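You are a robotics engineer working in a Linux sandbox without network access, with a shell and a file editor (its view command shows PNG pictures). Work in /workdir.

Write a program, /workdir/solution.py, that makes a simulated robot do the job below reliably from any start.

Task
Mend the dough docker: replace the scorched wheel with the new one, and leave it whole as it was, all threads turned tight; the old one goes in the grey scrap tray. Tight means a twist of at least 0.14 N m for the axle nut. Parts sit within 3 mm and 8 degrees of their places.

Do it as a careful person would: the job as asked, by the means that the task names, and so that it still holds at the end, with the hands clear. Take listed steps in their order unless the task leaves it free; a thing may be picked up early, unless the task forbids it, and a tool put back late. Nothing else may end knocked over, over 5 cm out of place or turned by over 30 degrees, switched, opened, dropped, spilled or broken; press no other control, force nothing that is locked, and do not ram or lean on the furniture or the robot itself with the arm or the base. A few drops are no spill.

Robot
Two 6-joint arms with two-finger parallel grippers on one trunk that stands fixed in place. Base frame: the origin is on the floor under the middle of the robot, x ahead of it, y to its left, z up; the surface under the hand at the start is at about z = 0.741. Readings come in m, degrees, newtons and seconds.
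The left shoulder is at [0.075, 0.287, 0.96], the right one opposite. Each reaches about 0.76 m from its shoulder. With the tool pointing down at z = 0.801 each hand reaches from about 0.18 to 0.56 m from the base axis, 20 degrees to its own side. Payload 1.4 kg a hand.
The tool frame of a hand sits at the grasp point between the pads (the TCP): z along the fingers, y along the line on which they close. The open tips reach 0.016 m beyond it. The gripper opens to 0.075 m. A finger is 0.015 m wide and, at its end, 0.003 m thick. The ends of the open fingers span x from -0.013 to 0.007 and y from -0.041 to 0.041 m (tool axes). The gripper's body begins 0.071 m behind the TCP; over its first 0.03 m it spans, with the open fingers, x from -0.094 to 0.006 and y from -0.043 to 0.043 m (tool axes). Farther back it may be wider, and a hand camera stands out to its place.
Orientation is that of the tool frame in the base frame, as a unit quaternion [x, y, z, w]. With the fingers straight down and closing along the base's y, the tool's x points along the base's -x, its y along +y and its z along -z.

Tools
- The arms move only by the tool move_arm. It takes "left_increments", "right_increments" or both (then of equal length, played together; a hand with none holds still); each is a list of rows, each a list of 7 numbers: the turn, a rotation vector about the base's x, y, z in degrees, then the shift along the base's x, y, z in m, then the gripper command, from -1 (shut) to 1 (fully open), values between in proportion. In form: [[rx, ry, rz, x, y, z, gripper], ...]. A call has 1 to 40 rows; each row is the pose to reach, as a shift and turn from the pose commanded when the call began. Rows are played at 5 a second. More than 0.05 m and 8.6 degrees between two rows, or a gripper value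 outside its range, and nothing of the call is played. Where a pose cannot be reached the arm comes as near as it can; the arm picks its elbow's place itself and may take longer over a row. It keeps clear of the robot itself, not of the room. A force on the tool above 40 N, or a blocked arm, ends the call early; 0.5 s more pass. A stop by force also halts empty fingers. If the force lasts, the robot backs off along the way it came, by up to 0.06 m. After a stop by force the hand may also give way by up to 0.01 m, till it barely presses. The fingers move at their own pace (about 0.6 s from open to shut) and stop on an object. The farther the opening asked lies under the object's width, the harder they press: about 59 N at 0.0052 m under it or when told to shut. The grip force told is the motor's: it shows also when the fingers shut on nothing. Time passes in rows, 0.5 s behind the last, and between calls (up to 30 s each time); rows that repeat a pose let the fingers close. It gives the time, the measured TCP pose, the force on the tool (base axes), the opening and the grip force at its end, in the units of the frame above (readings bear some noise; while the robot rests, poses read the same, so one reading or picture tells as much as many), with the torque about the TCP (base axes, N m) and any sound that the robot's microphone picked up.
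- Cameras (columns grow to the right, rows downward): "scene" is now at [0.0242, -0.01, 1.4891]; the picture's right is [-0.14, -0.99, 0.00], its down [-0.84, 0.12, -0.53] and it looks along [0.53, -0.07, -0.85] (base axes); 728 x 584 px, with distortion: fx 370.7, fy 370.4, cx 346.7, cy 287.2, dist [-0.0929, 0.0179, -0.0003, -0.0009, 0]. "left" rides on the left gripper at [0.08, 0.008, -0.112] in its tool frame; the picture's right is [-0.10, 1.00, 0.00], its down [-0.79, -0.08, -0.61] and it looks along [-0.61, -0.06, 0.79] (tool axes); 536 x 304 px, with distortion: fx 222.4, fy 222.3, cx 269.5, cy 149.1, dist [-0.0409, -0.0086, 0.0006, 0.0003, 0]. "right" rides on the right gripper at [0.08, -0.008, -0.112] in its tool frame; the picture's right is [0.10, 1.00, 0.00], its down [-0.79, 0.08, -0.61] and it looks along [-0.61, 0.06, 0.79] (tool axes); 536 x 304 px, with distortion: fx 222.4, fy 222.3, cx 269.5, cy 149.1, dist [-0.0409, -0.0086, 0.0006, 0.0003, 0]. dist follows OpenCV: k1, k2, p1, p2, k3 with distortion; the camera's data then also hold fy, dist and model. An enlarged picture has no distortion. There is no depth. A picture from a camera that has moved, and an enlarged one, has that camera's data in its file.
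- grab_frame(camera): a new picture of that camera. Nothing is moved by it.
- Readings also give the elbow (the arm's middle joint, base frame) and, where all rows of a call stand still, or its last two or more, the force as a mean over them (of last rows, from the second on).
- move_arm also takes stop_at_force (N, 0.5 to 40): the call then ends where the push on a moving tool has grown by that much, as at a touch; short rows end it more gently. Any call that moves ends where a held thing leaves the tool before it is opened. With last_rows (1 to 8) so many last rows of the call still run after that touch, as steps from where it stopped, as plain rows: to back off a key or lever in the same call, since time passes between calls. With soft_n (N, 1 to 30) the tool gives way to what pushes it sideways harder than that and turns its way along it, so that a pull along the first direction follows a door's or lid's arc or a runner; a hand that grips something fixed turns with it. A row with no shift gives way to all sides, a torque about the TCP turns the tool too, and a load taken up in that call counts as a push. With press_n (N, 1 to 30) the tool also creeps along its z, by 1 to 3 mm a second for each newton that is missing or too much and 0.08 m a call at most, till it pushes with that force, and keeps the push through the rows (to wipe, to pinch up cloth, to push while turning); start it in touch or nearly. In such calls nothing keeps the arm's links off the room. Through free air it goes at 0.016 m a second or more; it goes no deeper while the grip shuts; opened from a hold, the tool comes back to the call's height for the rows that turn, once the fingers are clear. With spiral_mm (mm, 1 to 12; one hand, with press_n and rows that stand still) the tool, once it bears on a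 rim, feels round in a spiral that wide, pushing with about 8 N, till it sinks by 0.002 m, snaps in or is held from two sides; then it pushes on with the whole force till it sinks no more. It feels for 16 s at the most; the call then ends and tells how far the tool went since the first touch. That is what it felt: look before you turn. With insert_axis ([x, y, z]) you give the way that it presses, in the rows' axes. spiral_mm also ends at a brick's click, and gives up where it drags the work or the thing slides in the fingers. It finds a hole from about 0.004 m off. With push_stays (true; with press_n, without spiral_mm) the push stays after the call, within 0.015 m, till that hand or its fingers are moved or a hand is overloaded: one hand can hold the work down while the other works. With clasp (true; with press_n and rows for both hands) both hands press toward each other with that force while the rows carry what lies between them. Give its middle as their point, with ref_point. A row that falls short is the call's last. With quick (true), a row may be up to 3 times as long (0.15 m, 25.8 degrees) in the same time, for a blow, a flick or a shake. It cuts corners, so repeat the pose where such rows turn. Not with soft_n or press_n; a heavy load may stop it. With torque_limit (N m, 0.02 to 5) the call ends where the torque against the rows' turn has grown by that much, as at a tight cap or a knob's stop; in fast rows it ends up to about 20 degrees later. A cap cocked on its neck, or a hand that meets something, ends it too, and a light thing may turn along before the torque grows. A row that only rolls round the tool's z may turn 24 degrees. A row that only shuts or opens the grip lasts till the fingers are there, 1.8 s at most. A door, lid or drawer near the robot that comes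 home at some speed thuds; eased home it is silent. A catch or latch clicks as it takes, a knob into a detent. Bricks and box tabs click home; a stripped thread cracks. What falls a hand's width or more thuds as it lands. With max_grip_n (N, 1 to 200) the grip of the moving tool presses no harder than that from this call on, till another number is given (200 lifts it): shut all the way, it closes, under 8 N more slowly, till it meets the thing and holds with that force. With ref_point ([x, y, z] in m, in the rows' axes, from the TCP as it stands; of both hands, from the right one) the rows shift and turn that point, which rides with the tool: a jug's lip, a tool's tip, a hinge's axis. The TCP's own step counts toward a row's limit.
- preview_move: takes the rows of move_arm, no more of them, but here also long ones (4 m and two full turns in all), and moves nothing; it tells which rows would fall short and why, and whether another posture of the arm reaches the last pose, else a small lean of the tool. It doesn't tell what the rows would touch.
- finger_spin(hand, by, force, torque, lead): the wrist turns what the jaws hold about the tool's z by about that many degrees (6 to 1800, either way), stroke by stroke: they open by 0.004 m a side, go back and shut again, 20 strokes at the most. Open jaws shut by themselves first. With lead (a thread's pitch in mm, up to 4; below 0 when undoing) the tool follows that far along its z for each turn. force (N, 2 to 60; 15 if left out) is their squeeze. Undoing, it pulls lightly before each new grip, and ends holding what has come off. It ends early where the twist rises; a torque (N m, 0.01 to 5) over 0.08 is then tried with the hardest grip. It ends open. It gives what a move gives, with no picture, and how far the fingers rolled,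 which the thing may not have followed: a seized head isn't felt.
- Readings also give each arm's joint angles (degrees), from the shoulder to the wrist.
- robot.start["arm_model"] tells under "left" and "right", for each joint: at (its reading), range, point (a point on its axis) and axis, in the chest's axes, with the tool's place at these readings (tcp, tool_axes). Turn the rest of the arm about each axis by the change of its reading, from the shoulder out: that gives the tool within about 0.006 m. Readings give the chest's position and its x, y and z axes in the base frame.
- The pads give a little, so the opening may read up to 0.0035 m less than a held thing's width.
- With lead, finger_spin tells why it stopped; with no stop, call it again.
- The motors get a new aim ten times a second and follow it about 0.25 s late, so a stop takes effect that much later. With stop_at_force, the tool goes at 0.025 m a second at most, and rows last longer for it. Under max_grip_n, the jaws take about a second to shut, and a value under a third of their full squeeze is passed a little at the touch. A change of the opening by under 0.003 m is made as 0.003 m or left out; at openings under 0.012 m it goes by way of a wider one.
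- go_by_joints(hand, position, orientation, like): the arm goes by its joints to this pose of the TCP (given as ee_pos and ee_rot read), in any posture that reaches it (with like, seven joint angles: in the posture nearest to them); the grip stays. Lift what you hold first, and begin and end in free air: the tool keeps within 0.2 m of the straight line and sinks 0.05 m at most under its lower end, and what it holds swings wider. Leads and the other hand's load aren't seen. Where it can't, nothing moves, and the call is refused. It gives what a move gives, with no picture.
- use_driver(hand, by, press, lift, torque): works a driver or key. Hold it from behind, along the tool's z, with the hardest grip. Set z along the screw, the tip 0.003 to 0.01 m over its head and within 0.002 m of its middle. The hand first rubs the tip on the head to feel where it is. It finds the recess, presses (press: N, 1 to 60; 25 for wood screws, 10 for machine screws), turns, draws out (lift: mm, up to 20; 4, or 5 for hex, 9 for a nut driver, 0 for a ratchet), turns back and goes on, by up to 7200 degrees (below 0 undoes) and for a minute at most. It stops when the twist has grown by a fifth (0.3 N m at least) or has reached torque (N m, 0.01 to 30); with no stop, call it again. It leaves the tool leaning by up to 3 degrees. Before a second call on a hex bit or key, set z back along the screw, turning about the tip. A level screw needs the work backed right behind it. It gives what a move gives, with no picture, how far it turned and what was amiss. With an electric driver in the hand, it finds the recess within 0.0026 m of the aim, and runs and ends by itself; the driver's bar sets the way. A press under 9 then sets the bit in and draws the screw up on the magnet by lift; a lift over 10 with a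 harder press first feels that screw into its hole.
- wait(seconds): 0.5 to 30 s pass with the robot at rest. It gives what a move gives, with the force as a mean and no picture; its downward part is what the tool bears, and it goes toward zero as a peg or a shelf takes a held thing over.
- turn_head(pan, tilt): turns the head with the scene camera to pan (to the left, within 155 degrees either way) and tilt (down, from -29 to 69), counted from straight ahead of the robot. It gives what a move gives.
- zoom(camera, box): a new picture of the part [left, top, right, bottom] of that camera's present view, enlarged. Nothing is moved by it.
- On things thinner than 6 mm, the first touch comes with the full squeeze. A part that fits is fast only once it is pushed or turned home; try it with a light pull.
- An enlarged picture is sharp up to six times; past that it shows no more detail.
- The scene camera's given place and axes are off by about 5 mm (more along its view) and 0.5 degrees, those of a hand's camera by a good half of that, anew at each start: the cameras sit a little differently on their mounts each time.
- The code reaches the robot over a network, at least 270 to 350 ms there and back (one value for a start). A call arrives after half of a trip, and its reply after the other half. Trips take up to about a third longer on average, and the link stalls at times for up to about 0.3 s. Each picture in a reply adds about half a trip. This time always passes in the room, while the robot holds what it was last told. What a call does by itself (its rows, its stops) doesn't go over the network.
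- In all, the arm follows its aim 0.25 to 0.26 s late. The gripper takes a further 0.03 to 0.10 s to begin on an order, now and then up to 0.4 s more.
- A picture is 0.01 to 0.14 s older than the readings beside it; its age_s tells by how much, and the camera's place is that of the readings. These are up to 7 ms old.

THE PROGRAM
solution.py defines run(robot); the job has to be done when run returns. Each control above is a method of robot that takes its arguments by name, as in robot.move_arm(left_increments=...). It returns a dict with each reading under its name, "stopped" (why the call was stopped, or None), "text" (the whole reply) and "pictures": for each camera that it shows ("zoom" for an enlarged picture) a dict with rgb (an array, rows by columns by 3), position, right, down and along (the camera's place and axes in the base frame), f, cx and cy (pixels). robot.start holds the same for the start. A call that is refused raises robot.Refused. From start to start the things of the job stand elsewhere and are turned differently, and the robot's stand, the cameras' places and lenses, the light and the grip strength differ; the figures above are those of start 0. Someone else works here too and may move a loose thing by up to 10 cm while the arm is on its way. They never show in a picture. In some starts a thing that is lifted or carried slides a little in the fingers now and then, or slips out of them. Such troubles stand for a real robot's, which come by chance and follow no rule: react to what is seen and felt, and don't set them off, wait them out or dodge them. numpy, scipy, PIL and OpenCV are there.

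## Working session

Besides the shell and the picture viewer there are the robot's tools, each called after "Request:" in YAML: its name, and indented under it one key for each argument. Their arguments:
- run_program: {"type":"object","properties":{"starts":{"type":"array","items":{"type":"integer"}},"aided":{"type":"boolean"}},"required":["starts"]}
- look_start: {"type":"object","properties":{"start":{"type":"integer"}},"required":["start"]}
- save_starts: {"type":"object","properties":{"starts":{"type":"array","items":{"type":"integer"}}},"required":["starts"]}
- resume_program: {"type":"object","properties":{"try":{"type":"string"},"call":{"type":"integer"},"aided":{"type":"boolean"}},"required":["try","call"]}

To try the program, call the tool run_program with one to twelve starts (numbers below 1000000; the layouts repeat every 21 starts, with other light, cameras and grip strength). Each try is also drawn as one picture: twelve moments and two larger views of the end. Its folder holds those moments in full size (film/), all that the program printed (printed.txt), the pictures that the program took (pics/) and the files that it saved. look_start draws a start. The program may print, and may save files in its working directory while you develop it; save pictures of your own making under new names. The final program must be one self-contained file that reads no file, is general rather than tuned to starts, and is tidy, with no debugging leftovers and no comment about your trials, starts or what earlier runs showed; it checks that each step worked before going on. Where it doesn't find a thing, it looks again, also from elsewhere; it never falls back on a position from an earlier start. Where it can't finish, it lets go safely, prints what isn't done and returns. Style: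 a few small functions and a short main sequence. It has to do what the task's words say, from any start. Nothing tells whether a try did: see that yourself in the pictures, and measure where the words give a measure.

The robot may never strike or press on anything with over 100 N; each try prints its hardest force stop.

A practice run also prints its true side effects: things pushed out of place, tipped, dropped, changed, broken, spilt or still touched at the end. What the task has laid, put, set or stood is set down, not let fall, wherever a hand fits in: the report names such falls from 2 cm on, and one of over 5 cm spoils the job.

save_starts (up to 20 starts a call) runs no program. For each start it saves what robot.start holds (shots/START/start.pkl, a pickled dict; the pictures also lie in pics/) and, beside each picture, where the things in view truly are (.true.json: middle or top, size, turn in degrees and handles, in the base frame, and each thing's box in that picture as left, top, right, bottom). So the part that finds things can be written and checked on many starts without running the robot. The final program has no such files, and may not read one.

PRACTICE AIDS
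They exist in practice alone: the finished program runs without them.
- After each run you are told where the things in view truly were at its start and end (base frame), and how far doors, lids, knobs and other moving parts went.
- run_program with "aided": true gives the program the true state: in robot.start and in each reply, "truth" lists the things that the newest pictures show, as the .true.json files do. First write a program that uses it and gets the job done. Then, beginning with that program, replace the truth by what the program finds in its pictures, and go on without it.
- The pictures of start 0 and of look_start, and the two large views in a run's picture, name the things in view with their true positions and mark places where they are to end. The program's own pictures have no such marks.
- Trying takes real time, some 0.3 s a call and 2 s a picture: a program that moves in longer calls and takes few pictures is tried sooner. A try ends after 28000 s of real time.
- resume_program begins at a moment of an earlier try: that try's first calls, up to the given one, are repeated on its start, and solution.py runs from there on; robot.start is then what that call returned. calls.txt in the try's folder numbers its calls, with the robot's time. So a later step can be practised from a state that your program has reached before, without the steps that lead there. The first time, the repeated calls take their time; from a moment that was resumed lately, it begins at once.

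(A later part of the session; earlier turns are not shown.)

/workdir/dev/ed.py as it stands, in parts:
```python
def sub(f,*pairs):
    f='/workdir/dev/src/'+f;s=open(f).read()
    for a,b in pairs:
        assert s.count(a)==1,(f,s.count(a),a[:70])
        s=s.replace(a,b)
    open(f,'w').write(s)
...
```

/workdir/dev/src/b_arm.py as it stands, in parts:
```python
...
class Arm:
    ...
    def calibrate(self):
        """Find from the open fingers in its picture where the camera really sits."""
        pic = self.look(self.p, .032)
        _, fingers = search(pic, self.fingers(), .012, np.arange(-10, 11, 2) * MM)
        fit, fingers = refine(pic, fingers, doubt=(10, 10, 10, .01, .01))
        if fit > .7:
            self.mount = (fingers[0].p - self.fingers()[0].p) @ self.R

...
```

```bash
cd /workdir/dev; cat src/c_bench.py src/d_find.py
```

```text
# ---------------------------------------------------------------- what stands where

TABLE = .741                # its rough height
LEVELS = 11                 # wheels and spacers in turn, from the foot of the axle
AXLE_HEIGHT = .1675         # top of the axle over the table
TIGHT = .14                 # N m
NUT_TIGHT, NUT_FREE = -.0049, .0026     # the nut's origin over the top of the axle
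# Jig, upright, handle and fork as blocks (mm): middle along the frame, half length, half width, height.
DOCKER = [(76, 124, 39, 16), (71, 3, 13, 102), (133, 62, 13, 104), (138, 9, 25, 104)]
# The tray's floor and walls (mm): middle, half length, half width, height.
TRAY = [(0, 0, 75, 55, -10), (0, 52, 75, 3, 30), (0, -52, 75, 3, 30), (72, 0, 3, 55, 30), (-72, 0, 3, 55, 30)]
# The hand as balls (mm, tool axes): one finger from its pad, and the body with wrist, camera and line of sight.
FINGER = [(2, 3, z, 4) for z in (12, -3, -20, -40)] + [(x, 14, -66, 12) for x in (-84, -58, -32, -6)] + \
         [(-4, 3, 12, 4), (-14, 3, 1, 4), (-23, 3, -14, 4), (-34, 3, -32, 4),
          (-12, 8, -22, 6), (-18, 13, -45, 9), (-50, 6, -50, 8)]
BODY = [(x, y, -82, 12) for x in (-84, -58, -32, -6) for y in (-33, 0, 33)] + \
       [(-44, 0, z, 32) for z in (-115, -150, -185)] + \
       [(-100, 0, -195, 38), (84, 0, -115, 26), (45, 0, -128, 12), (55, 0, -85, 10), (30, 0, -50, 10)]
NEW, SCRAP, NUT = 'new wheel', 'scorched wheel', 'axle nut'
ROOMY, CRAMPED = .007, -.006     # clearance that the hand should have, and must have
TRAY_GAP = .06                   # opening of the fingers inside the tray
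TRUNK = .156, .854               # front and top of the robot's own base
Way = namedtuple('Way', 'arm p heading pitch')


def kind_at(level):
    return 'spacer' if level % 2 else 'wheel'


def on_axle(axle, level):
    return Thing(kind_at(level), axle.p - axle.R[:, 2] * (22.5 + 11.9 * (LEVELS - 1 - level)) * MM, axle.R)


def axle_of(part, level):
    return Thing('axle', 2 * part.p - on_axle(part, level).p, part.R)


def nut_on(axle, height):
    return Thing('nut', axle.p + axle.R[:, 2] * height, axle.R)


def block(p, top, yaw=0, length=0, width=0, rounding=0):
    """Something that stands on the table: a rounded rectangle (half sizes) up to a height."""
    return [p[0], p[1], top, np.radians(yaw), length, width, rounding]


def distances(points, blocks):
    """From each point to the nearest block."""
    least = np.ones(points.shape[:-1])
    for x, y, top, yaw, length, width, rounding in blocks:
        dx, dy, over = np.moveaxis(points - [x, y, top], -1, 0)
        u, v = dx * np.cos(yaw) + dy * np.sin(yaw), dy * np.cos(yaw) - dx * np.sin(yaw)
        aside = np.hypot(np.maximum(abs(u) - length, 0), np.maximum(abs(v) - width, 0)) - rounding
        least = np.minimum(least, np.hypot(np.maximum(aside, 0), np.maximum(over, 0)))
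    return least


def hand_balls(gap):
    finger = np.add(FINGER, [0, gap / MM / 2, 0, 0])
    return np.vstack([finger, finger * [1, -1, 1, 1], BODY]) * MM


def roughness(pic, points):
    """Strength of the edges at the points; that of bare table stays under 1."""
    blur = pixels_per_mm(pic, points.reshape(-1, 3).mean(0)) * 1.5
    strength = cv2.dilate(edges(pic, blur)[..., 2], np.ones((int(blur * 4) + 1,) * 2))
    return np.sqrt(sample(strength, project(pic, points))) * in_view(pic, points) / .3


def wall_shade(pic, tray):
    """Brightness of the tray's walls against its floor."""
    t = np.linspace(-.9, .9, 15)[:, None]
    square = np.vstack([np.hstack(pair) for side in (1, -1) for pair in ((t, 0 * t + side), (0 * t + side, t))])
    rings = [tray.p + np.c_[square * size, [z] * len(square)] * MM @ tray.R.T
             for size, z in (((70, 50), 16), ((55, 35), 4))]
    walls, floor = (sample(pic['rgb'], project(pic, ring)[None])[0, in_view(pic, ring)] for ring in rings)
    return np.median(walls) / (np.median(floor) + 1) if len(walls) and len(floor) else 1


class Bench:
    """What is known of the table: the docker, the tray, the loose parts by name, and other clutter."""

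    def __init__(self, robot):
        self.robot = robot
        self.arms = [Arm(robot, side) for side in ('left', 'right')]
        self.pans = cycle((0, 15, -15))
        self.arm = self.view = self.axle = self.frame = self.tray = self.scorched = None
        self.count, self.nut = LEVELS, NUT_TIGHT
        self.loose, self.clutter = {}, np.zeros((0, 3))

    @property
    def table(self):
        return self.axle.p[2] - AXLE_HEIGHT if self.axle else TABLE

    @property
    def cruise(self):
        """Height of the tool at which whatever it holds clears the docker."""
        return self.table + AXLE_HEIGHT + .045

    def stack(self):
        """The docker's parts from the top down."""
        nut = [] if self.nut is None else [nut_on(self.axle, self.nut)]
        return nut + [on_axle(self.axle, level) for level in reversed(range(self.count))]

    def blocks(self, but=None):
        along = turn(UP * self.frame)[:, 0]
        blocks = [block(self.axle.p + along * u * MM, self.table + top * MM, self.frame, length * MM, width * MM)
                  for u, length, width, top in DOCKER] + [block((0, 0), TRUNK[1], 0, TRUNK[0], .6)]
        if but != 'stack':
            blocks.append(block(self.axle.p, self.axle.p[2], rounding=.006))
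            blocks += [block(part.p, part.p[2] + .009, rounding=SHAPES[part.kind].size * MM)
                       for part in self.stack()[:3]]
        blocks += [block(part.p, self.table + .016, rounding=SHAPES[part.kind].size * MM)
                   for name, part in self.loose.items() if name != but]
        if self.tray:
            blocks += [block(self.tray.p + self.tray.R @ [x, y, 0], self.table + top, bearing(self.tray.R[:, 0]), *size)
                       for x, y, *size, top in np.multiply(TRAY, MM)]
        return blocks

    def map_clutter(self, pics):
        """Note where the table is not bare although nothing known stands there or hides it."""
        cells = grid(np.arange(.2, .85, .008), np.arange(-.45, .55, .008), self.table)
        cells = cells[np.max([roughness(pic, cells) for pic in pics], 0) > 1]
        ray = pics[0]['position'] - cells
        sight = cells + ray / ray[:, 2:] * np.arange(0, .18, .012)[:, None, None]
        self.clutter = cells[distances(sight, self.blocks()).min(0) > .018]

    def clutter_room(self, points):
        """From each point to the nearest clutter, which may be of any height."""
        if not len(self.clutter):
            return np.ones(points.shape[:-1])
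        return cKDTree(self.clutter[:, :2]).query(points[..., :2], distance_upper_bound=.1)[0]

    def room(self, arm, poses, gap, but=None):
        """For each pose: the clearance to known things, less what the arm lacks in reach, and that to clutter."""
        ps, Rs = map(np.array, zip(*poses))
        short, joints = arm.solve(ps + unit((ps - arm.shoulder) * [1, 1, 0]) * .006, Rs)
        balls = hand_balls(gap)
        hand = ps[:, None] + balls[:, :3] @ Rs.swapaxes(1, 2)
        forearm = joints[:, 3, None] + np.linspace(0, 1, 8)[:, None] * (joints[:, 2] - joints[:, 3])[:, None]
        blocks, body = self.blocks(but), slice(-len(BODY), None)
        known = np.c_[distances(hand, blocks) - balls[:, 3], distances(forearm, blocks) - .04,
                      hand[:, body, 2] - balls[body, 3] - self.table].min(1, initial=.025)
        return known - 4 * short, (self.clutter_room(hand) - balls[:, 3]).min(1, initial=.03)

    def way_up(self, arm, pose, z):
        """Poses from a pose up to a height: straight up, but drawing back where the arm's reach runs out."""
        path, (p, R) = [pose], pose
        straight = arm.solve(at_height(p, z)[None], R[None])[0][0] < .1 * MM
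        shifts = grid(*[np.linspace(-.012, .012, 7)] * 2, 0).reshape(-1, 3)
        while p[2] < z:
            p = at_height(p, z if straight else min(z, p[2] + .02))
            if not straight:
                room, _ = self.room(arm, [(p + shift, R) for shift in shifts], arm.width)
                p = p + shifts[np.argmax(room - .1 * norm(shifts, axis=1))]
            path.append((p, R))
        return path

    def best_way(self, ways, kind, gap, but, least, costs=0, also=None):
        """Of the ways with at least so much room that the robot can take, the roomiest and most natural, or None."""
        poses = [hand_pose(kind, *way[1:]) for way in ways]
        known, clutter = np.zeros((2, len(ways)))
        for arm in {way.arm for way in ways}:
            own = [i for i, way in enumerate(ways) if way.arm is arm]
            known[own], clutter[own] = self.room(arm, [poses[i] for i in own], gap, but)
        odd = np.array([abs(way.heading - way.arm.heading(way.p)) + 2 * abs(way.pitch - PITCH) for way in ways])
        for i in [i for i in np.argsort(costs + odd * 1e-3 - 12 * known - 4 * clutter) if known[i] > least][:40]:
            arm = ways[i].arm
            up, over = (self.way_up(arm, pose, self.cruise)[-1] for pose in (arm.aim, poses[i]))
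            if arm.can_reach(up, over, poses[i]) and (not also or also(ways[i])):
                return ways[i]
        return None

    def way_to_take(self, name, part, arms, pitches, least=ROOMY):
        ways = [Way(arm, part.p, arm.heading(part.p) + swing, pitch)
                for arm in arms for pitch in pitches for swing in range(-90, 91, 3)]
        costs = np.array([.1 * norm(way.p - way.arm.shoulder) for way in ways])
        return self.best_way(ways, part.kind, HOLDS[part.kind].gap, name, least, costs)

    def way_to_park(self, arm, kind, near, also=None):
        """A free spot for the part in the hand, as near as may be to a place."""
        size, z = SHAPES[kind].size * MM, self.table + HOLDS[kind].base * MM
        spots = grid(np.arange(.26, .62, .02), np.arange(-.36, .5, .02), z).reshape(-1, 3)
        free = np.minimum(distances(spots, self.blocks()), self.clutter_room(spots)) - size
        ways = [Way(arm, spot, arm.heading(spot) + swing, arm.pitch)
                for spot in spots[free > .04] for swing in (0, -25, 25)]
        costs = np.array([norm((way.p - near)[:2]) + 2 * max(0, norm((way.p - arm.shoulder)[:2]) - .45)
                          for way in ways])
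        return self.best_way(ways, kind, HOLDS[kind].gap, None, ROOMY, costs, also)

    def way_into_tray(self):
        """Where the fingers must lean more than usual to get there, the wheel is tipped with them."""
        offsets = grid(np.linspace(-.03, .03, 5), np.linspace(-.012, .012, 3), .004 + HOLDS['wheel'].base * MM)
        spots = self.tray.p + offsets.reshape(-1, 3) @ self.tray.R.T
        ways = [Way(arm, spot + UP * max(0, pitch - PITCH) * .5 * MM, arm.heading(spot) + swing, pitch)
                for arm in self.arms for pitch in (0, 15, PITCH, 38, 46, 50, 54) for spot in spots
                for swing in range(-60, 61, 6)]
        costs = np.array([3 * norm(way.p - self.tray.p) - .15 * way.arm.holds_for(way.pitch) for way in ways])
        return self.best_way(ways, 'wheel', TRAY_GAP, SCRAP, CRAMPED, costs)


# ---------------------------------------------------------------- finding things

SEEN = {'stack': .46, 'wheel': .47, 'spacer': .6, 'nut': .58}     # least agreement of an outline with the edges


def rise(bench, arm, z, step=.015):
    arm.go(*bench.way_up(arm, arm.aim, z)[1:], step=step)


def step_aside(bench, arm):
    """Take an arm out of the other's way and out of the scene camera's view."""
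    side = 1 if arm.side == 'left' else -1
    p = np.array([.27, .48 * side, 1.])
    if norm(arm.aim[0] - p) > .02:
        rise(bench, arm, bench.cruise)
        arm.go((p, tool_axes(40 * side, 10)), step=.04)


def travel(bench, arm, pose, above=0, gap=None):
    """Go toward a pose and stop so far above it: up, across over everything, and down."""
    for other in bench.arms:
        if other is not arm:
            step_aside(bench, other)
    p, R = bench.way_up(arm, pose, pose[0][2] + above)[-1]
    path = [(p, R)]
    if norm((p - arm.aim[0])[:2]) > .02 or norm(turn_vector(R @ arm.aim[1].T)) > 8:
        rise(bench, arm, bench.cruise)
        *path, over = bench.way_up(arm, (p, R), bench.cruise)
        arm.go(over, gap=gap)
    sinks = p[2] < arm.aim[0][2] - .01
    arm.go(*path[::-1], gap=gap, step=.015)
    if sinks:
        arm.trim()


def calibrate(arm):
    p, R = arm.aim
    for swing in (0, 30, -30):
        arm.go((p, turn(UP * swing) @ R))
        arm.calibrate()
        if arm.mount is not None:
            return
    raise Snag(f'the {arm.side} hand camera does not show its fingers')


def scene_zoom(bench, points):
    return bench.robot.zoom(camera='scene', box=zoom_box(bench.view, points))['pictures']['zoom']


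def scene_close_up(bench, p, radius):
    return scene_zoom(bench, p + radius * (bench.view['right'] + bench.view['down']) * [[1], [-1]])


def overview(bench):
    """Enlarged scene pictures that cover the table, with both arms out of the way."""
    for arm in bench.arms:
        step_aside(bench, arm)
    return [scene_zoom(bench, grid((.2, .8), ys, bench.table).reshape(-1, 3)) for ys in ((-.02, .52), (-.44, .14))]


def side_views(bench):
    """Hand camera pictures from both sides of the docker, which show what it hides from the scene camera."""
    for swing in (-45, 45, 0):
        for arm in bench.arms:
            heading = arm.heading(bench.axle.p) + swing
            pose = bench.axle.p + turn(UP * heading) @ [-.03, 0, .06], tool_axes(heading, 15)
            if not arm.held and arm.solve(*(np.array([v]) for v in pose))[0][0] < MM:
                travel(bench, arm, pose)
                yield arm.look(arm.p + turn(UP * heading) @ [.1, 0, -.2], .13)


def look_for(bench, kind, z, test, pics=None):
    """The places where the scene camera, or failing that a hand camera, shows a thing that passes the test."""
    docker = [] if bench.axle is None else bench.stack()
    scene = pics or overview(bench)
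    found = sorted(((score, pic, thing) for pic in scene for score, thing in sweep(pic, kind, z, docker)
                    if test(pic, thing)), key=lambda entry: -entry[0])
    seen = []
    for _, _, thing in found:
        if len(seen) < 4 and all(norm(thing.p - p) > .02 for p in seen):
            seen.append(thing.p)
            yield scene_close_up(bench, thing.p, .1 if kind != 'wheel' else .07), thing
    for pic in side_views(bench) if docker else ():
        for _, thing in sweep(pic, kind, z, docker)[:3]:
            if test(pic, thing):
                yield pic, thing


def find_docker(bench, pics):
    """The axle, the way the frame points and the level of the scorched wheel."""
    for pic, nut in look_for(bench, 'nut', bench.table + AXLE_HEIGHT + NUT_TIGHT, lambda *_: True, pics):
        bench.axle = Thing('axle', nut.p - NUT_TIGHT * UP)
        score, stack = search(pic, bench.stack()[1:7], .008, np.arange(-20, 21, 10) * MM, phases_of('wheel'))
        if score > .3:
            break
    else:
        raise Snag('the docker was not found')
    _, stack = refine(pic, stack, bench.stack()[:1], doubt=(10, 10, 8, .3, 30))
    bench.axle = axle_of(stack[0], LEVELS - 1)
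    tones = {level: colour(pic, on_axle(bench.axle, level), 22, 5.4, bench.stack()) for level in range(0, LEVELS, 2)}
    bench.scorched = max(tones, key=lambda level: np.nan_to_num(tones[level][0] - 2 * tones[level][2], nan=-99))
    jig = Thing('jig', at_height(bench.axle.p, bench.table))
    _, (jig,) = best(search(tile, [jig], .004, phases=phases_of('jig', 2), coarse=2) for tile in pics)
    bench.frame = bearing(jig.R[:, 0])


def find_tray(bench, pics=None):
    for pic, tray in look_for(bench, 'tray', bench.table, lambda pic, tray: wall_shade(pic, tray) < .7, pics):
        score, things = search(pic, [tray], .01, phases=phases_of('tray'), coarse=1.6)
        _, (tray,) = refine(pic, things, doubt=(10, 10, .3, .1, 10))
        if score > .6 and wall_shade(pic, tray) < .55:
            bench.tray = tray
            return
    raise Snag('the scrap tray was not found')


def looks_like(pic, part, name, others=()):
    """Wheels differ only in colour: the scorched one is browner than what it lies on."""
    red, _, blue = colour(pic, part, 12, 6, others) - colour(pic, part, 42, -6, others)
    return part.kind != 'wheel' or (red - blue > .22) == (name == SCRAP)


def find_part(bench, name, kind, pics=None):
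    """Look all over the table for a part that is not where it was, or has not been seen yet."""
    bench.loose.pop(name, None)

    def plausible(pic, part):
        apart = all(norm((part.p - other.p)[:2]) > .02 for other in (bench.axle, *bench.loose.values()))
        return apart and looks_like(pic, part, name, bench.stack())

    for pic, part in look_for(bench, kind, bench.table + HOLDS[kind].base * MM, plausible, pics):
        _, things = search(pic, [part], .008, phases=phases_of(kind), others=bench.stack())
        fit, (part,) = refine(pic, things, bench.stack(), doubt=(10, 10, .3, .5, 30))
        if fit > SEEN[kind] and plausible(pic, part):
            bench.loose[name] = part
            return
    raise Snag(f'the {name} was not found')


def survey(bench):
    """Find all that the job needs, choose the arm to work at the axle and make it agree with the scene camera."""
    for arm in bench.arms:
        calibrate(arm)
    bench.robot.turn_head(pan=next(bench.pans), tilt=58)
    bench.view = bench.robot.grab_frame(camera='scene')['pictures']['scene']
    pics = overview(bench)
    find_docker(bench, pics)
    find_tray(bench, pics)
    find_part(bench, NEW, 'wheel', pics)
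    bench.map_clutter(pics)
    way = bench.way_to_take('stack', bench.stack()[0], bench.arms, [PITCH])
    if not way:
        raise Snag('the nut is out of reach')
    bench.arm, axle = way.arm, bench.axle
    hover_over_axle(bench, 'nut', back=.03)
    see_axle(bench, reach=.04)
    bench.arm.shift(axle.p - bench.axle.p)
    bench.axle = axle


def locate(pic, things, reach, others, doubt=(10, 10, 10, 4, 30)):
    """Find things that lie within the reach of their place; how well they fit, and the first of them."""
    phases, fits = max((phases_of(thing.kind) for thing in things), key=len), []
    for span in (reach, .005):
        score, things = search(pic, things, span, np.linspace(-span, span, 2 * int(span / .006) + 3), phases, others)
        fit, things = refine(pic, things, others, doubt)
        fits.append((fit, things[0]))
        if fit > .62 or score < .2:
            break
    return best(fits)


def see_held(arm):
    """Measure how the part sits in the fingers now, as it may have slid."""
    pic = arm.look(arm.in_hand()[0].p, .026)
    fit, part = locate(pic, arm.in_hand(), .008, arm.fingers(), doubt=(5, 5, 5, 10, 30))
    if fit > SEEN[part.kind]:
        arm.hold(part)


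def see_axle(bench, unsure=(), reach=0):
    """Measure where the axle stands by the parts on it, with or without an unsure one; the picture."""
    arm, before = bench.arm, bench.axle
    if reach:
        things = [*unsure, *bench.stack()[:5]] + [bench.axle] * (bench.nut is None)
        pic = arm.look(things[1].p, .04 + reach)
        _, found = locate(pic, things, reach, arm.in_hand() + arm.fingers())
        bench.axle, *unsure = (thing.moved(found.p - things[0].p) for thing in (bench.axle, *unsure))
    stack = bench.stack()
    nut, parts = ([], stack[:4] + [bench.axle]) if bench.nut is None else (stack[:1], stack[1:5])
    bare = bench.axle.p - parts[0].p
    pic = arm.look(parts[0].p + .3 * bare, .027 + norm(bare) / 2)
    fit, part = best(locate(pic, [*parts, *unsure[:count]], .007, nut + arm.in_hand() + arm.fingers())
                     for count in range(len(unsure) + 1))
    if fit > SEEN['stack'] + (0 if reach else .1):
        bench.axle = axle_of(arm.level(pic, part), bench.count - 1)
        arm.table = bench.table
        return pic
    if not reach:
        return see_axle(bench, unsure, .02)
    bench.axle = before
    raise Snag('the axle was not seen')


def see_tray(bench, arm):
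    """Measure where the tray stands under the hand, or else look for it anew; its shift from the place expected."""
    before = bench.tray
    pic, others = arm.look(before.p + .015 * UP, .1), arm.in_hand() + arm.fingers()
    score, things = search(pic, [before], .035, np.linspace(-.025, .025, 11), (-3, 0, 3), others, coarse=1.2)
    _, (tray,) = refine(pic, things, others, doubt=(10, 10, 5, 2, 10))
    if score < .6 or wall_shade(pic, tray) > .7:
        find_tray(bench)
        raise Snag('the tray was not where it had been')
    arm.table, bench.tray = tray.p[2], Thing('tray', at_height(tray.p, bench.table), turn(UP * bearing(tray.R[:, 0])))
    return at_height(tray.p - before.p, 0)


def lift_over(bench, pic, seat):
    """How far above its seat a part is on the axle, or None if it is not on it."""
    others = [bench.axle, *(on_axle(bench.axle, level) for level in range(bench.count)[-2:]), *bench.arm.fingers()]
    fits = [(SEEN[seat.kind], None)]
    for lift in np.arange(0, bench.axle.p[2] + .012 - seat.p[2], .004):
        score, (part,) = search(pic, [seat.moved(lift * UP)], .003, phases=phases_of(seat.kind), others=others)
        if score > .38:
            ray = part.p - pic['position']
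            part = part.moved(ray * ((seat.p - part.p)[:2] @ ray[:2]) / (ray[:2] @ ray[:2]))
            fit, (part,) = refine(pic, [part], others, doubt=(.15, .15, 5, 4, 30))
            fits.append((fit, part.p[2] - seat.p[2]))
    return best(fits)[1]


def see_nut(bench):
    """Measure how high the nut is on the axle; None if it is off."""
    lift = lift_over(bench, see_axle(bench), nut_on(bench.axle, NUT_TIGHT))
    bench.nut = None if lift is None else NUT_TIGHT + lift
    return bench.nut
```

```bash
cd /workdir/dev; cat src/e_work.py; cat harness.py; cat ev.py sh.sh ed.py
```

```text
# ---------------------------------------------------------------- moving parts about

def holder(bench):
    """The arm that has a part in its fingers, if any; fingers that are shut on anything else let go."""
    for arm in bench.arms:
        if arm.gap == 0 and not (arm.held and arm.grips(arm.held.kind)):
            arm.open(min(OPEN, arm.width + .016))
    return next((arm for arm in bench.arms if arm.held), None)


def grasp(arm, part, heading, pitch):
    """Take hold of a part; fingers that miss it may have met what is under it, and try a little higher."""
    for guess in (part, part.moved(.003 * UP)):
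        p, R = hand_pose(part.kind, guess.p, heading, pitch)
        if arm.settle(p, R) and arm.shut_on(part.kind):
            arm.hold(guess)
            arm.held, arm.pitch = arm.held.moved(arm.held.p * [0, -1, 0]), pitch
            return
        arm.open(HOLDS[part.kind].gap)
        arm.go((p + .02 * UP, R), step=.008)
    raise Snag(f'the fingers missed the {part.kind}')


def see_loose(bench, arm, name, part, reach):
    """Measure where a loose part lies; None if it is not about there."""
    pic = arm.look(part.p, .03 + reach)
    fit, part = locate(pic, [part], reach, [bench.axle, *bench.stack(), *arm.fingers()])
    if fit > SEEN[part.kind] and looks_like(pic, part, name):
        bench.loose[name] = part = arm.level(pic, part)
        arm.table = part.p[2] - HOLDS[part.kind].base * MM
        return part
    return None


def take_up(bench, name, kind, arms, pitches, least):
    """Take a part off the table; whether one of the arms can get at it with one of the pitches."""
    for _ in range(6):
        if name not in bench.loose:
            find_part(bench, name, kind)
        part = bench.loose[name]
        way = bench.way_to_take(name, part, arms, pitches, least)
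        if not way:
            return False
        close = way.arm.table is not None
        travel(bench, way.arm, hand_pose(kind, *way[1:]), .04 if close else .07, HOLDS[kind].gap)
        seen = see_loose(bench, way.arm, name, part, .035 if close else .045)
        if not seen:
            del bench.loose[name]
        elif close and norm(seen.p - part.p) < .005:
            grasp(way.arm, seen, way.heading, way.pitch)
            del bench.loose[name]
            rise(bench, way.arm, seen.p[2] + .04, step=.008)
            return True
    raise Snag(f'the {name} could not be taken up')


def set_down(bench, name, way, gap):
    """Lower the part in the hand until it rests, let go, and look where it lies."""
    arm = way.arm
    p, R = hand_pose(arm.held.kind, way.p + (arm.table - bench.table) * UP, way.heading, way.pitch)
    arm.settle(p + .012 * UP, R)
    if arm.lower(p - .02 * UP, R) or arm.p[2] > p[2] + .015:
        raise Snag(f'the {name} did not come to rest where it should')
    bench.loose[name] = part = Thing(arm.held.kind, arm.in_hand()[0].p)
    arm.open(gap)
    rise(bench, arm, p[2] + .04, step=.008)
    if not see_loose(bench, arm, name, part, .015):
        del bench.loose[name]


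def park(bench, name, near, also=None):
    """Put the part in the hand on a spot of the table that is seen to be bare."""
    arm = holder(bench)
    for _ in range(4):
        way = bench.way_to_park(arm, arm.held.kind, near, also)
        if not way:
            break
        travel(bench, arm, hand_pose(arm.held.kind, *way[1:]), .07)
        patch = at_height(way.p, 0) + grid(*[np.linspace(-.03, .03, 13)] * 2, arm.table)
        taken = roughness(arm.look(way.p, .05), patch) > 1.5
        if taken.sum() < 6:
            return set_down(bench, name, way, HOLDS[arm.held.kind].gap)
        bench.clutter = np.vstack([bench.clutter, patch[taken]])
    raise Snag(f'no free spot was found for the {name}')


def fetch(bench, name, kind, arm, pitch):
    """Have an arm hold a part with this pitch, by way of the table if it is held or can be reached only otherwise."""
    def handy(way):
        return bench.way_to_take(name, Thing(kind, way.p), [arm], [pitch])

    for _ in range(5):
        if holder(bench):
            if arm.holds_for(pitch):
                return
            park(bench, name, arm.shoulder * [1, .3, 0] + [.32, 0, 0], handy)
        elif not (take_up(bench, name, kind, [arm], [pitch], ROOMY)
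                  or take_up(bench, name, kind, bench.arms, PITCHES, CRAMPED)):
            break
    bench.loose.pop(name, None)
    raise Snag(f'the {name} cannot be reached')


def lies_in_tray(bench):
    if SCRAP not in bench.loose:
        pics = overview(bench)
        find_tray(bench, pics)
        find_part(bench, SCRAP, 'wheel', pics)
    return (abs((bench.loose[SCRAP].p - bench.tray.p) @ bench.tray.R)[:2] < [.055, .035]).all()


def scrap(bench):
    """Lay the scorched wheel in the scrap tray, unless it is seen to lie there."""
    for _ in range(8):
        if not holder(bench) and lies_in_tray(bench):
            return
        way = bench.way_into_tray()
        if not way:
            raise Snag('the scrap tray is out of reach')
        if not way.arm.holds_for(way.pitch):
            fetch(bench, SCRAP, 'wheel', way.arm, min(way.pitch, PITCH))
            continue
        travel(bench, way.arm, hand_pose('wheel', *way[1:]), .05)
        shift = see_tray(bench, way.arm)
        way = way._replace(p=way.p + shift)
        if norm(shift) < .012 and way.arm.can_reach(hand_pose('wheel', *way[1:])):
            set_down(bench, SCRAP, way, TRAY_GAP)
    raise Snag('the scorched wheel is not in the tray')


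def check_scrap(bench):
    bench.loose.pop(SCRAP, None)
    scrap(bench)


# ---------------------------------------------------------------- the parts on the axle

def name_at(level):
    return f'{kind_at(level)} {level // 2 + 1}'


def hover_over_axle(bench, kind, back=0):
    """Open fingers above the axle, or so much farther up and back; their heading."""
    heading = bench.arm.heading(bench.axle.p)
    p = bench.axle.p + turn(UP * heading) @ [-back, 0, back]
    travel(bench, bench.arm, hand_pose(kind, p, heading, PITCH), .025, HOLDS[kind].gap)
    return heading


def lift_of_level(bench, level):
    """Look whether the part of the top level is on the axle; how far above its seat, or None."""
    hover_over_axle(bench, kind_at(level))
    bench.count = level
    pic = see_axle(bench, [on_axle(bench.axle, level)])
    return lift_over(bench, pic, on_axle(bench.axle, level))


def take_off(bench, level, name):
    """Draw the top part off the axle and, unless it is scrap, put it by."""
    arm = bench.arm
    if not holder(bench):
        lift = lift_of_level(bench, level)
        if lift is None:
            return find_part(bench, name, kind_at(level))
        grasp(arm, on_axle(bench.axle, level).moved(lift * UP), arm.heading(bench.axle.p), PITCH)
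    rise(bench, arm, bench.cruise, step=.006)
    if name != SCRAP:
        park(bench, name, bench.axle.p)


def carry_pose(arm, p, heading):
    """Pose of the tool that has the part in its fingers upright at p."""
    R = tool_axes(heading, PITCH)
    R = righting(R @ arm.held.R[:, 2]) @ R
    return p - R @ arm.held.p, R


def line_up(bench, heading):
    """Bring the part in the hand upright over the axle, looking at both until they agree."""
    arm = bench.arm
    over = (HOLDS[arm.held.kind].base + 14) * MM
    travel(bench, arm, carry_pose(arm, bench.axle.p, heading), over)
    for _ in range(5):
        see_held(arm)
        see_axle(bench)
        part, = arm.in_hand()
        if norm((part.p - bench.axle.p)[:2]) < .002 and part.R[2, 2] > np.cos(np.radians(2)):
            return
        arm.settle(*carry_pose(arm, bench.axle.p + over * UP, heading))


def slide_on(bench, seat):
    """Lower the part in the hand to a seat (a function of the axle); where it catches, stir it and try beside."""
    arm, heading = bench.arm, bench.arm.heading(bench.axle.p)
    for beside in (0, -.002, .002):
        line_up(bench, heading)
        target = at_height(bench.axle.p, seat(bench.axle).p[2]) + turn(UP * heading) @ [beside, 0, 0]
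        p, R = carry_pose(arm, target, heading)
        for radius in (0, .002, .004):
            if radius:
                arm.go(*((arm.aim[0] + radius * turn(UP * a)[0], arm.aim[1]) for a in range(0, 361, 40)), arm.aim)
            arm.lower(p, R)
            if arm.p[2] < p[2] + .003:
                return
        rise(bench, arm, bench.cruise, step=.006)
    raise Snag(f'the {arm.held.kind} caught on the axle')


def put_on(bench, level, name):
    """Put a part on the axle and see that it sits on the one below."""
    arm, kind = bench.arm, kind_at(level)
    lift = None if holder(bench) or name in bench.loose else lift_of_level(bench, level)
    if lift is None or lift > .002:
        if lift is None:
            fetch(bench, name, kind, arm, PITCH)
        else:
            grasp(arm, on_axle(bench.axle, level).moved(lift * UP), arm.heading(bench.axle.p), PITCH)
            rise(bench, arm, bench.cruise, step=.006)
        slide_on(bench, lambda axle: on_axle(axle, level))
        arm.open(HOLDS[kind].gap)
        rise(bench, arm, bench.cruise)
        lift = lift_of_level(bench, level)
    if lift is None or lift > .002:
        raise Snag(f'the {name} is not on its seat')
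    bench.count = level + 1


# ---------------------------------------------------------------- the nut

def grip_nut(bench, direction, steps, squeeze=SQUEEZE):
    """Grip the nut ready to turn it a quarter about the axle (direction 1 undoes); the poses of that turn."""
    arm, nut = bench.arm, bench.stack()[0]
    first, *headings = arm.heading(nut.p) + direction * np.linspace(-45, 45, steps + 1)
    arm.go(hand_pose('nut', nut.p, first, PITCH), gap=HOLDS['nut'].gap)
    arm.trim()
    if not arm.shut_on('nut', squeeze):
        raise Snag('the fingers missed the nut')
    press = .003 if direction < 0 and bench.nut > NUT_FREE - .002 else .001
    return [hand_pose('nut', nut.p - press * UP, heading, PITCH) for heading in headings]


def spin_nut(bench, direction, quarters, **options):
    """Turn the nut by quarters until it resists, and measure how high it is; the twist read after each free quarter."""
    arm, nut, twists = bench.arm, bench.stack()[0], []
    for _ in range(quarters):
        free = arm.move(*grip_nut(bench, direction, 12), **options)
        twist = arm.torque
        arm.open(HOLDS['nut'].gap)
        if not free:
            break
        twists.append(twist)
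    arm.go(hand_pose('nut', nut.p, arm.heading(nut.p), PITCH))
    if see_nut(bench) is None:
        raise Snag('the nut is not to be seen on the axle')
    return twists


def fingers_round_nut(bench):
    """Bring the open fingers round the nut; whether it is on the axle."""
    heading = hover_over_axle(bench, 'nut')
    if see_nut(bench) is None:
        return False
    hover_over_axle(bench, 'nut')
    if not bench.arm.settle(*hand_pose('nut', bench.stack()[0].p, heading, PITCH)):
        raise Snag('the fingers did not get round the nut')
    return True


def unscrew(bench):
    """Turn the nut until it has risen off its thread, and take hold of it."""
    for _ in range(12):
        before = bench.nut
        nearly = before > NUT_FREE - MM
        spin_nut(bench, 1, 6 if nearly else 4)
        if nearly and NUT_FREE - MM < bench.nut < before + 1.2 * MM:
            grasp(bench.arm, bench.stack()[0], bench.arm.heading(bench.axle.p), PITCH)
            bench.nut = None
            return
    raise Snag('the nut does not come loose')


def take_nut_off(bench):
    if not holder(bench):
        if not fingers_round_nut(bench):
            return find_part(bench, NUT, 'nut')
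        unscrew(bench)
    rise(bench, bench.arm, bench.cruise, step=.005)
    park(bench, NUT, bench.axle.p)


def screw_down(bench):
    """Turn the nut down until it bears on the top wheel; the twist that is read while it runs free."""
    idle, stalls = [], 0
    for _ in range(16):
        before = bench.nut
        twists = spin_nut(bench, -1, 4, torque_limit=TIGHT)
        idle += twists
        stalls = stalls + 1 if len(twists) < 4 or bench.nut > before - .5 * MM else 0
        if bench.nut < NUT_TIGHT + (1.3 if stalls else .4) * MM:
            return np.median(idle or [.1])
        if stalls == 3:
            break
    unscrew(bench)
    rise(bench, bench.arm, bench.cruise, step=.005)
    raise Snag('the nut did not take the thread')


def tighten(bench, idle):
    """Turn the nut on in small steps until the twist is surely more than is asked."""
    arm = bench.arm
    for squeeze in (SQUEEZE, SQUEEZE, 1.5 * SQUEEZE, 2 * SQUEEZE):
        over = 0
        for pose in grip_nut(bench, -1, 30, squeeze):
            arm.go(pose)
            over += arm.torque - idle > 2.2 * TIGHT
            if over == 2:
                break
        arm.open(HOLDS['nut'].gap)
        if over == 2:
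            return
    raise Snag('the nut does not get tight')


def put_nut_on(bench):
    arm = bench.arm
    if holder(bench) or NUT in bench.loose or not fingers_round_nut(bench):
        fetch(bench, NUT, 'nut', arm, PITCH)
        slide_on(bench, lambda axle: nut_on(axle, NUT_FREE))
        arm.open(HOLDS['nut'].gap)
        bench.nut = NUT_FREE
        spin_nut(bench, -1, 0)
    tighten(bench, screw_down(bench))
    spin_nut(bench, -1, 0)
    if abs(bench.nut - NUT_TIGHT) > 1.3 * MM:
        raise Snag('the nut is not down on the wheels')


# ---------------------------------------------------------------- the job

def clear_away(bench):
    """Put down whatever a hand still holds, and take both arms off the work."""
    if holder(bench):
        park(bench, 'part in the hand', bench.axle.p)
    for arm in bench.arms:
        step_aside(bench, arm)


def plan(bench):
    """The steps of the job: what each does, its function and that function's arguments."""
    upper = [(level, name_at(level)) for level in range(bench.scorched + 1, LEVELS)]
    off, on = [*upper[::-1], (bench.scorched, SCRAP)], [(bench.scorched, NEW), *upper]
    return [('take the nut off', take_nut_off),
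            *((f'take off the {name}', take_off, level, name) for level, name in off),
            ('lay the scorched wheel in the tray', scrap),
            *((f'put on the {name}', put_on, level, name) for level, name in on),
            ('screw the nut on tight', put_nut_on),
            ('see that the scorched wheel is still in the tray', check_scrap)]


def attempt(bench, step, *args):
    """Whether a step worked; each begins with what it finds, so after a snag it is simply begun again."""
    for _ in range(6):
        try:
            step(bench, *args)
            return True
        except (Snag, bench.robot.Refused) as snag:
            print(f'Snag: {snag}.')
    return False


def run(robot):
    bench = Bench(robot)
    if attempt(bench, survey):
        steps = plan(bench)
        while steps and attempt(bench, *steps[0][1:]):
            del steps[0]
        print(f'Not done: {"; ".join(step[0] for step in steps)}.' if steps else 'The docker is mended.')
    else:
        print('Not done: nothing was changed, as not all of the things were found.')
    attempt(bench, clear_away)
"""Development wrapper: logs calls, keeps pictures with overlays, saves checkpoints for resume_program."""
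import sys,os,pickle,time,traceback,json
import numpy as np,cv2
sys.path.insert(0,'/workdir/dev')
import prog
from prog import *
np.set_printoptions(precision=1,suppress=True,linewidth=250,floatmode='fixed')
OUT=open('out.txt','w')
def log(*a): print(*a,file=OUT,flush=True)
class G: n=0;cap=9999;bench=None;truth=[];depth=0;clock=0;last={}
SKIP=('clock','left_','right_','chest','head')
class Proxy:
    def __init__(s,robot): s._r=robot;s.start=robot.start;s.Refused=robot.Refused
    def __getattr__(s,name):
        f=getattr(s._r,name)
        def call(**k):
            G.n+=1
            if G.n>G.cap:log('WATCHDOG');raise Stop
            t0=time.time()
            try:r=f(**k);G.real=time.time()-t0
            except Exception as e: log(f'#{G.n} {name} REFUSED',e);raise
            if r.get('truth'):
                G.truth=r['truth'];c=true_changes(False)
                if c:log('      SIDE',c)
            G.clock=r.get('clock',G.clock)
            for c,p in r.get('pictures',{}).items(): p['n']=G.n
            G.reply=r;G.k=k
            if name=='preview_move' and 'short' in r['text']:log(f'   #{G.n} preview',r['text'][:150])
            return r
        return call
def true_changes(parts=True):
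    out=[];last=G.last.setdefault(parts,[])
    for t in G.truth:
        if 'centre' in t and any(w in t['name'] for w in('wheel','spacer','nut'))==parts:
            key=(t['name'],*t['centre'],t['yaw'],t['tilt']);multi=key[0] in('spacer','spiked wheel')
            if not any(k[0]==key[0] and max(abs(a-b) for a,b in zip(k[1:4],key[1:4]))<.0015 and (abs(k[4]-key[4])<2 or multi) and abs(k[5]-key[5])<2 for k in last):
                if any(k[0]==key[0] for k in last) and G.n>30:out.append('%s %.3f %.3f %.3f y%d t%d'%key)
                last[:]=[k for k in last if multi or k[0]!=key[0]]+[key]
    return '; '.join(out)
def wrap_(obj,name,after):
    f=getattr(obj,name)
    def g(*a,**k):
        r=f(*a,**k)
        try:after(r,*a,**k)
        except Exception:log('HOOK',traceback.format_exc()[-300:])
        return r
    setattr(obj,name,g)
def after_move(ok,arm,*poses,**k):
    if not poses:return
    r=G.reply;h=arm.side;ex=[l for l in r['text'].split('\n') if 'joints allow' not in l and not l.startswith(SKIP)]
    log(f"   #{G.n} {h[0]} {next(n for n in(sys._getframe(i).f_code.co_name for i in range(4,9)) if n not in('go','new_move'))} t{G.clock:.0f}/{G.real:.0f} p",arm.p*1e3,'lag',(arm.aim[0]-arm.p)*1e3,turn_vector(arm.aim[1]@arm.R.T),'h%.0f'%bearing(-arm.R[:,0]),'F',np.array(r[h+'_ft_force']),'Mz %.2f w %.1f'%(arm.torque,arm.width*1e3),'' if ex else r['stopped'] or '',ex or '')
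def overlay(pic,things,others,text):
    im=np.ascontiguousarray(pic['rgb'][:,:,::-1]);P,*_=visible_outline(pic,things,others)
    for u in project(pic,P)[::2]:cv2.circle(im,tuple(int(x*16) for x in u),9,(0,255,0),-1,cv2.LINE_AA,4)
    cv2.putText(im,text,(4,im.shape[0]-6),0,.45,(0,255,255),1,cv2.LINE_AA);return im
def after_search(r,pic,things,*a,**k): G.score=r[0]
def after_refine(r,pic,things,others=(),*a,**k):
    who=sys._getframe(2).f_code.co_name;who=sys._getframe(3).f_code.co_name if who=='locate' else who;who='see_axle' if who=='<genexpr>' else who;t=r[1][0]
    log(f"  *{pic.get('n')} {who} {t.kind} score {G.score:.2f} fit {r[0]:.2f} p",t.p*1e3,'tilt',np.degrees(t.R[:2,2]),'yaw %.0f'%bearing(t.R[:,0]))
    os.makedirs('fits',exist_ok=True);G.fits=getattr(G,'fits',0)+1
    cv2.imwrite(f"fits/{pic.get('n',0):04d}_{G.fits:03d}_{who}.jpg",overlay(pic,r[1],others,f'{t.kind} {G.score:.2f} {r[0]:.2f}'))
    keep(pic,dict(who=who,start=[tuple(x) for x in things],end=[tuple(x) for x in r[1]],others=[tuple(x) for x in others],fit=r[0],score=G.score))
KEPT={}
def keep(pic,note=None):
    os.makedirs('kept',exist_ok=True);n=pic.get('n',0)
    if n not in KEPT:
        cv2.imwrite(f'kept/{n:04d}.png',pic['rgb'][:,:,::-1]);KEPT[n]=dict({k:v for k,v in pic.items() if isinstance(k,str) and k!='rgb'},notes=[])
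    if note:KEPT[n]['notes'].append(dict(note,cam={k:pic[k] for k in('position',*AXES)}))
    pickle.dump(KEPT[n],open(f'kept/{n:04d}.pkl','wb'))
wrap_(prog.Arm,'move',after_move);wrap_(prog,'search',after_search);wrap_(prog,'refine',after_refine)
wrap_(prog.Arm,'look',lambda r,*a:keep(r));wrap_(prog,'scene_zoom',lambda r,*a:keep(r))
wrap_(prog.Arm,'level',lambda r,arm,*a:log('      lean',turn_vector(arm.lean),'p',r.p*1e3))
wrap_(prog.Arm,'open',lambda r,*a,**k:(lambda c:c and log('      TRUE',c))(true_changes()))
wrap_(prog,'overview',lambda r,*a,**k:(lambda c:c and log('      TRUE',c))(true_changes()))
wrap_(prog,'lift_over',lambda r,*a,**k:log('      lift',r and round(r*1e3,2)))
wrap_(prog,'roughness',lambda r,pic,pts:pts.shape[0]<20 and log('      rough max %.2f n>1.5: %d'%(r.max(),(r>1.5).sum())))
def after_way(w,bench,ways,kind,gap,but,*a,**k):
    log('   way',sys._getframe(2).f_code.co_name,kind,w and (w.arm.side,str(w.p*1e3),'swing %.0f'%(w.heading-w.arm.heading(w.p)),w.pitch,str(np.array(bench.room(w.arm,[hand_pose(kind,*w[1:])],gap,but)).ravel()*1e3)))
wrap_(prog.Bench,'best_way',after_way)
def after_looks(r,pic,part,name,others=()):
    if sys._getframe(3).f_code.co_name in('find_part','take_up','set_down'):
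        face=colour(pic,part,*{'nut':(10,9),'wheel':(12,6),'spacer':(9.5,6)}[part.kind]);log('      looks',name,r,'face',np.exp(face),'rel %.2f %.2f %.2f'%tuple(face-colour(pic,part,SHAPES[part.kind].size+14,-6)))
wrap_(prog,'looks_like',after_looks)
def inject(rate,seed):
    rng=np.random.default_rng(seed);move=prog.Arm.move;rows=prog.Arm.rows;G.let=None
    def new_rows(arm,poses):
        r=rows(arm,poses)
        if G.let:
            for row in list(r.values())[0][-3:]:row[6]=G.let
        return r
    def new_move(arm,*poses,**k):
        if arm.held and len(poses)==1:
            (p0,R0),(p,R)=arm.aim,poses[0];d=norm(p-p0)
            if d>.03 and rng.random()<rate*d*(1.5 if arm.held.kind=='nut' else 1):
                f=rng.uniform(.25,1);G.let=min(1,(arm.width+.012)/OPEN*2-1)
                move(arm,(p0+f*(p-p0),turn(f*turn_vector(R@R0.T))@R0),**k);G.let=None
                move(arm,arm.aim);log('INJECT',arm.held.kind,'at',arm.p*1e3,'from',p0*1e3,'axle',G.bench.axle.p*1e3);return False
        return move(arm,*poses,**k)
    prog.Arm.move=new_move;prog.Arm.rows=new_rows
class Pk(pickle.Pickler):
    def persistent_id(s,o): return 'robot' if isinstance(o,Proxy) else None
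class Un(pickle.Unpickler):
    def persistent_load(s,i): return G.robot
class Stop(Exception):pass
def main(robot,resume=None,until=99,after=None,cap=350,drops=0):
    if drops:inject(drops,int(abs(robot.start['left_ee_pos'][0])*1e5+robot.start['pictures']['scene']['rgb'].sum()))
    G.robot=Proxy(robot);attempt=prog.attempt;G.step=0;t0=time.time()
    prog.print=lambda *a:(log('PRINT',*a),a[0].startswith('Snag') or print(a[0][:90]))
    first=0
    if resume:
        ck=Un(open(f'/workdir/runs/{resume[0]}/ck/{resume[1]}.pkl','rb')).load();G.n=ck['n'];first=resume[1];prog.Bench=lambda r:ck['bench']
    def att(bench,step,*args):
        G.bench=bench
        if G.depth:return attempt(bench,step,*args)
        i=G.step;G.step+=1
        if i<first:return True
        prog.Bench=type(bench);os.makedirs('ck',exist_ok=True);Pk(open(f'ck/{i}.pkl','wb')).dump(dict(n=G.n,bench=bench))
        log(f'== {i} {step.__name__} {args} call {G.n} t{G.clock:.0f} real {time.time()-t0:.0f}s cpu {time.process_time():.0f}s')
        G.cap=G.n+cap
        if i>until:raise Stop
        G.depth+=1
        try:return attempt(bench,step,*args)
        finally:G.depth-=1
    prog.attempt=att
    try:prog.run(G.robot)
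    except Stop:pass
    except Exception as e:log(traceback.format_exc());print('CRASH',repr(e))
    if after:after(G.bench)
    log(f'== end call {G.n} t{G.clock:.0f} real {time.time()-t0:.0f}s cpu {time.process_time():.0f}s')
import re,glob,sys
for f in sorted(sum((glob.glob(f'/workdir/runs/{a}*/out.txt') for a in sys.argv[1:]),[])):
    n=0;out=[];want=0;last=None
    for l in open(f):
        m=re.match(r'\s+[#*](\d+)',l)
        if m:n=m[1]
        if l.startswith('=='):step=l.split()[1]
        if l.startswith('INJECT'):
            v=[list(map(float,x.split())) for x in re.findall(r'\[([^]]*)\]',l)];out.append(f"\n  [{step}]#{n} INJ {l.split()[1]} h{v[0][2]-v[2][2]+150:.0f} d{((v[0][0]-v[2][0])**2+(v[0][1]-v[2][1])**2)**.5:.0f}");want=1;last='inj'
        elif 'left the tool' in l and last!='inj' and 'drops' not in l:pass
        if 'TRUE' in l and want:out.append('-> '+l.strip()[5:].replace('0.',''));want=0
        if l.startswith('PRINT Snag'):
            t=l.strip()[12:]
            if 'slipped' in t:
                if last!='inj':out.append(f"\n  [{step}]#{n} SLIP {t.split()[1]}");want=1
            else:out.append(f'#{n}'+('' if t==last else f' [{step}] {t}'))
            last=t
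        if 'WATCHDOG' in l or 'HOOK' in l or 'Traceback' in l:out.append(l.strip())
    print(f.split('/')[-2],l.strip()[3:],' '.join(out))
#!/bin/sh
# usage: sh.sh RUN from to   (call numbers)
awk -v a=$2 -v b=$3 '{ if (match($0,/^ +[#*][0-9]+/)) { n=substr($0,RSTART,RLENGTH); gsub(/[^0-9]/,"",n); n=n+0 } if (n>=a && n<=b) print }' /workdir/runs/$1/out.txt | sed -E 's/ t[0-9]+\/[0-9]+//; s/\[ +/[/g; s/ +/ /g; s/(lag \[[^]]*\]) \[[^]]*\]/\1/' | cut -c1-${4:-260}
def sub(f,*pairs):
    f='/workdir/dev/src/'+f;s=open(f).read()
    for a,b in pairs:
        assert s.count(a)==1,(f,s.count(a),a[:70])
        s=s.replace(a,b)
    open(f,'w').write(s)
def cut(f,a,b,new):
    f='/workdir/dev/src/'+f;s=open(f).read();i=s.index(a);j=s.index(b,i+1) if b else len(s);open(f,'w').write(s[:i]+new+s[j:])
```

```bash
cd /workdir/dev; python3 - <<'E'
from ed import *
sub('d_find.py',("SEEN = {'stack': .46, 'wheel': .47,","SEEN = {'stack': .43, 'wheel': .44,"),("if fit > .62 or score < .2","if fit > .58 or score < .2"),("if score > .38:","if score > .35:"),("if score < .6 or wall_shade","if score < .55 or wall_shade"))
sub('b_arm.py',("if fit > .7:","if fit > .62:"))
E
./mk.sh "cap=400"; awk 'length>120' prog.py; cat ../solution.py; ls ../runs | tail -5; df -h /workdir | tail -1
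```

```text
import sys
sys.path.insert(0,'/workdir/dev')
import harness
def run(robot): harness.main(robot,cap=400)
028_start51
028_start53
028_start57
028_start59
028_start61
/dev/vda        252G  5.5G   76G   7% /
```

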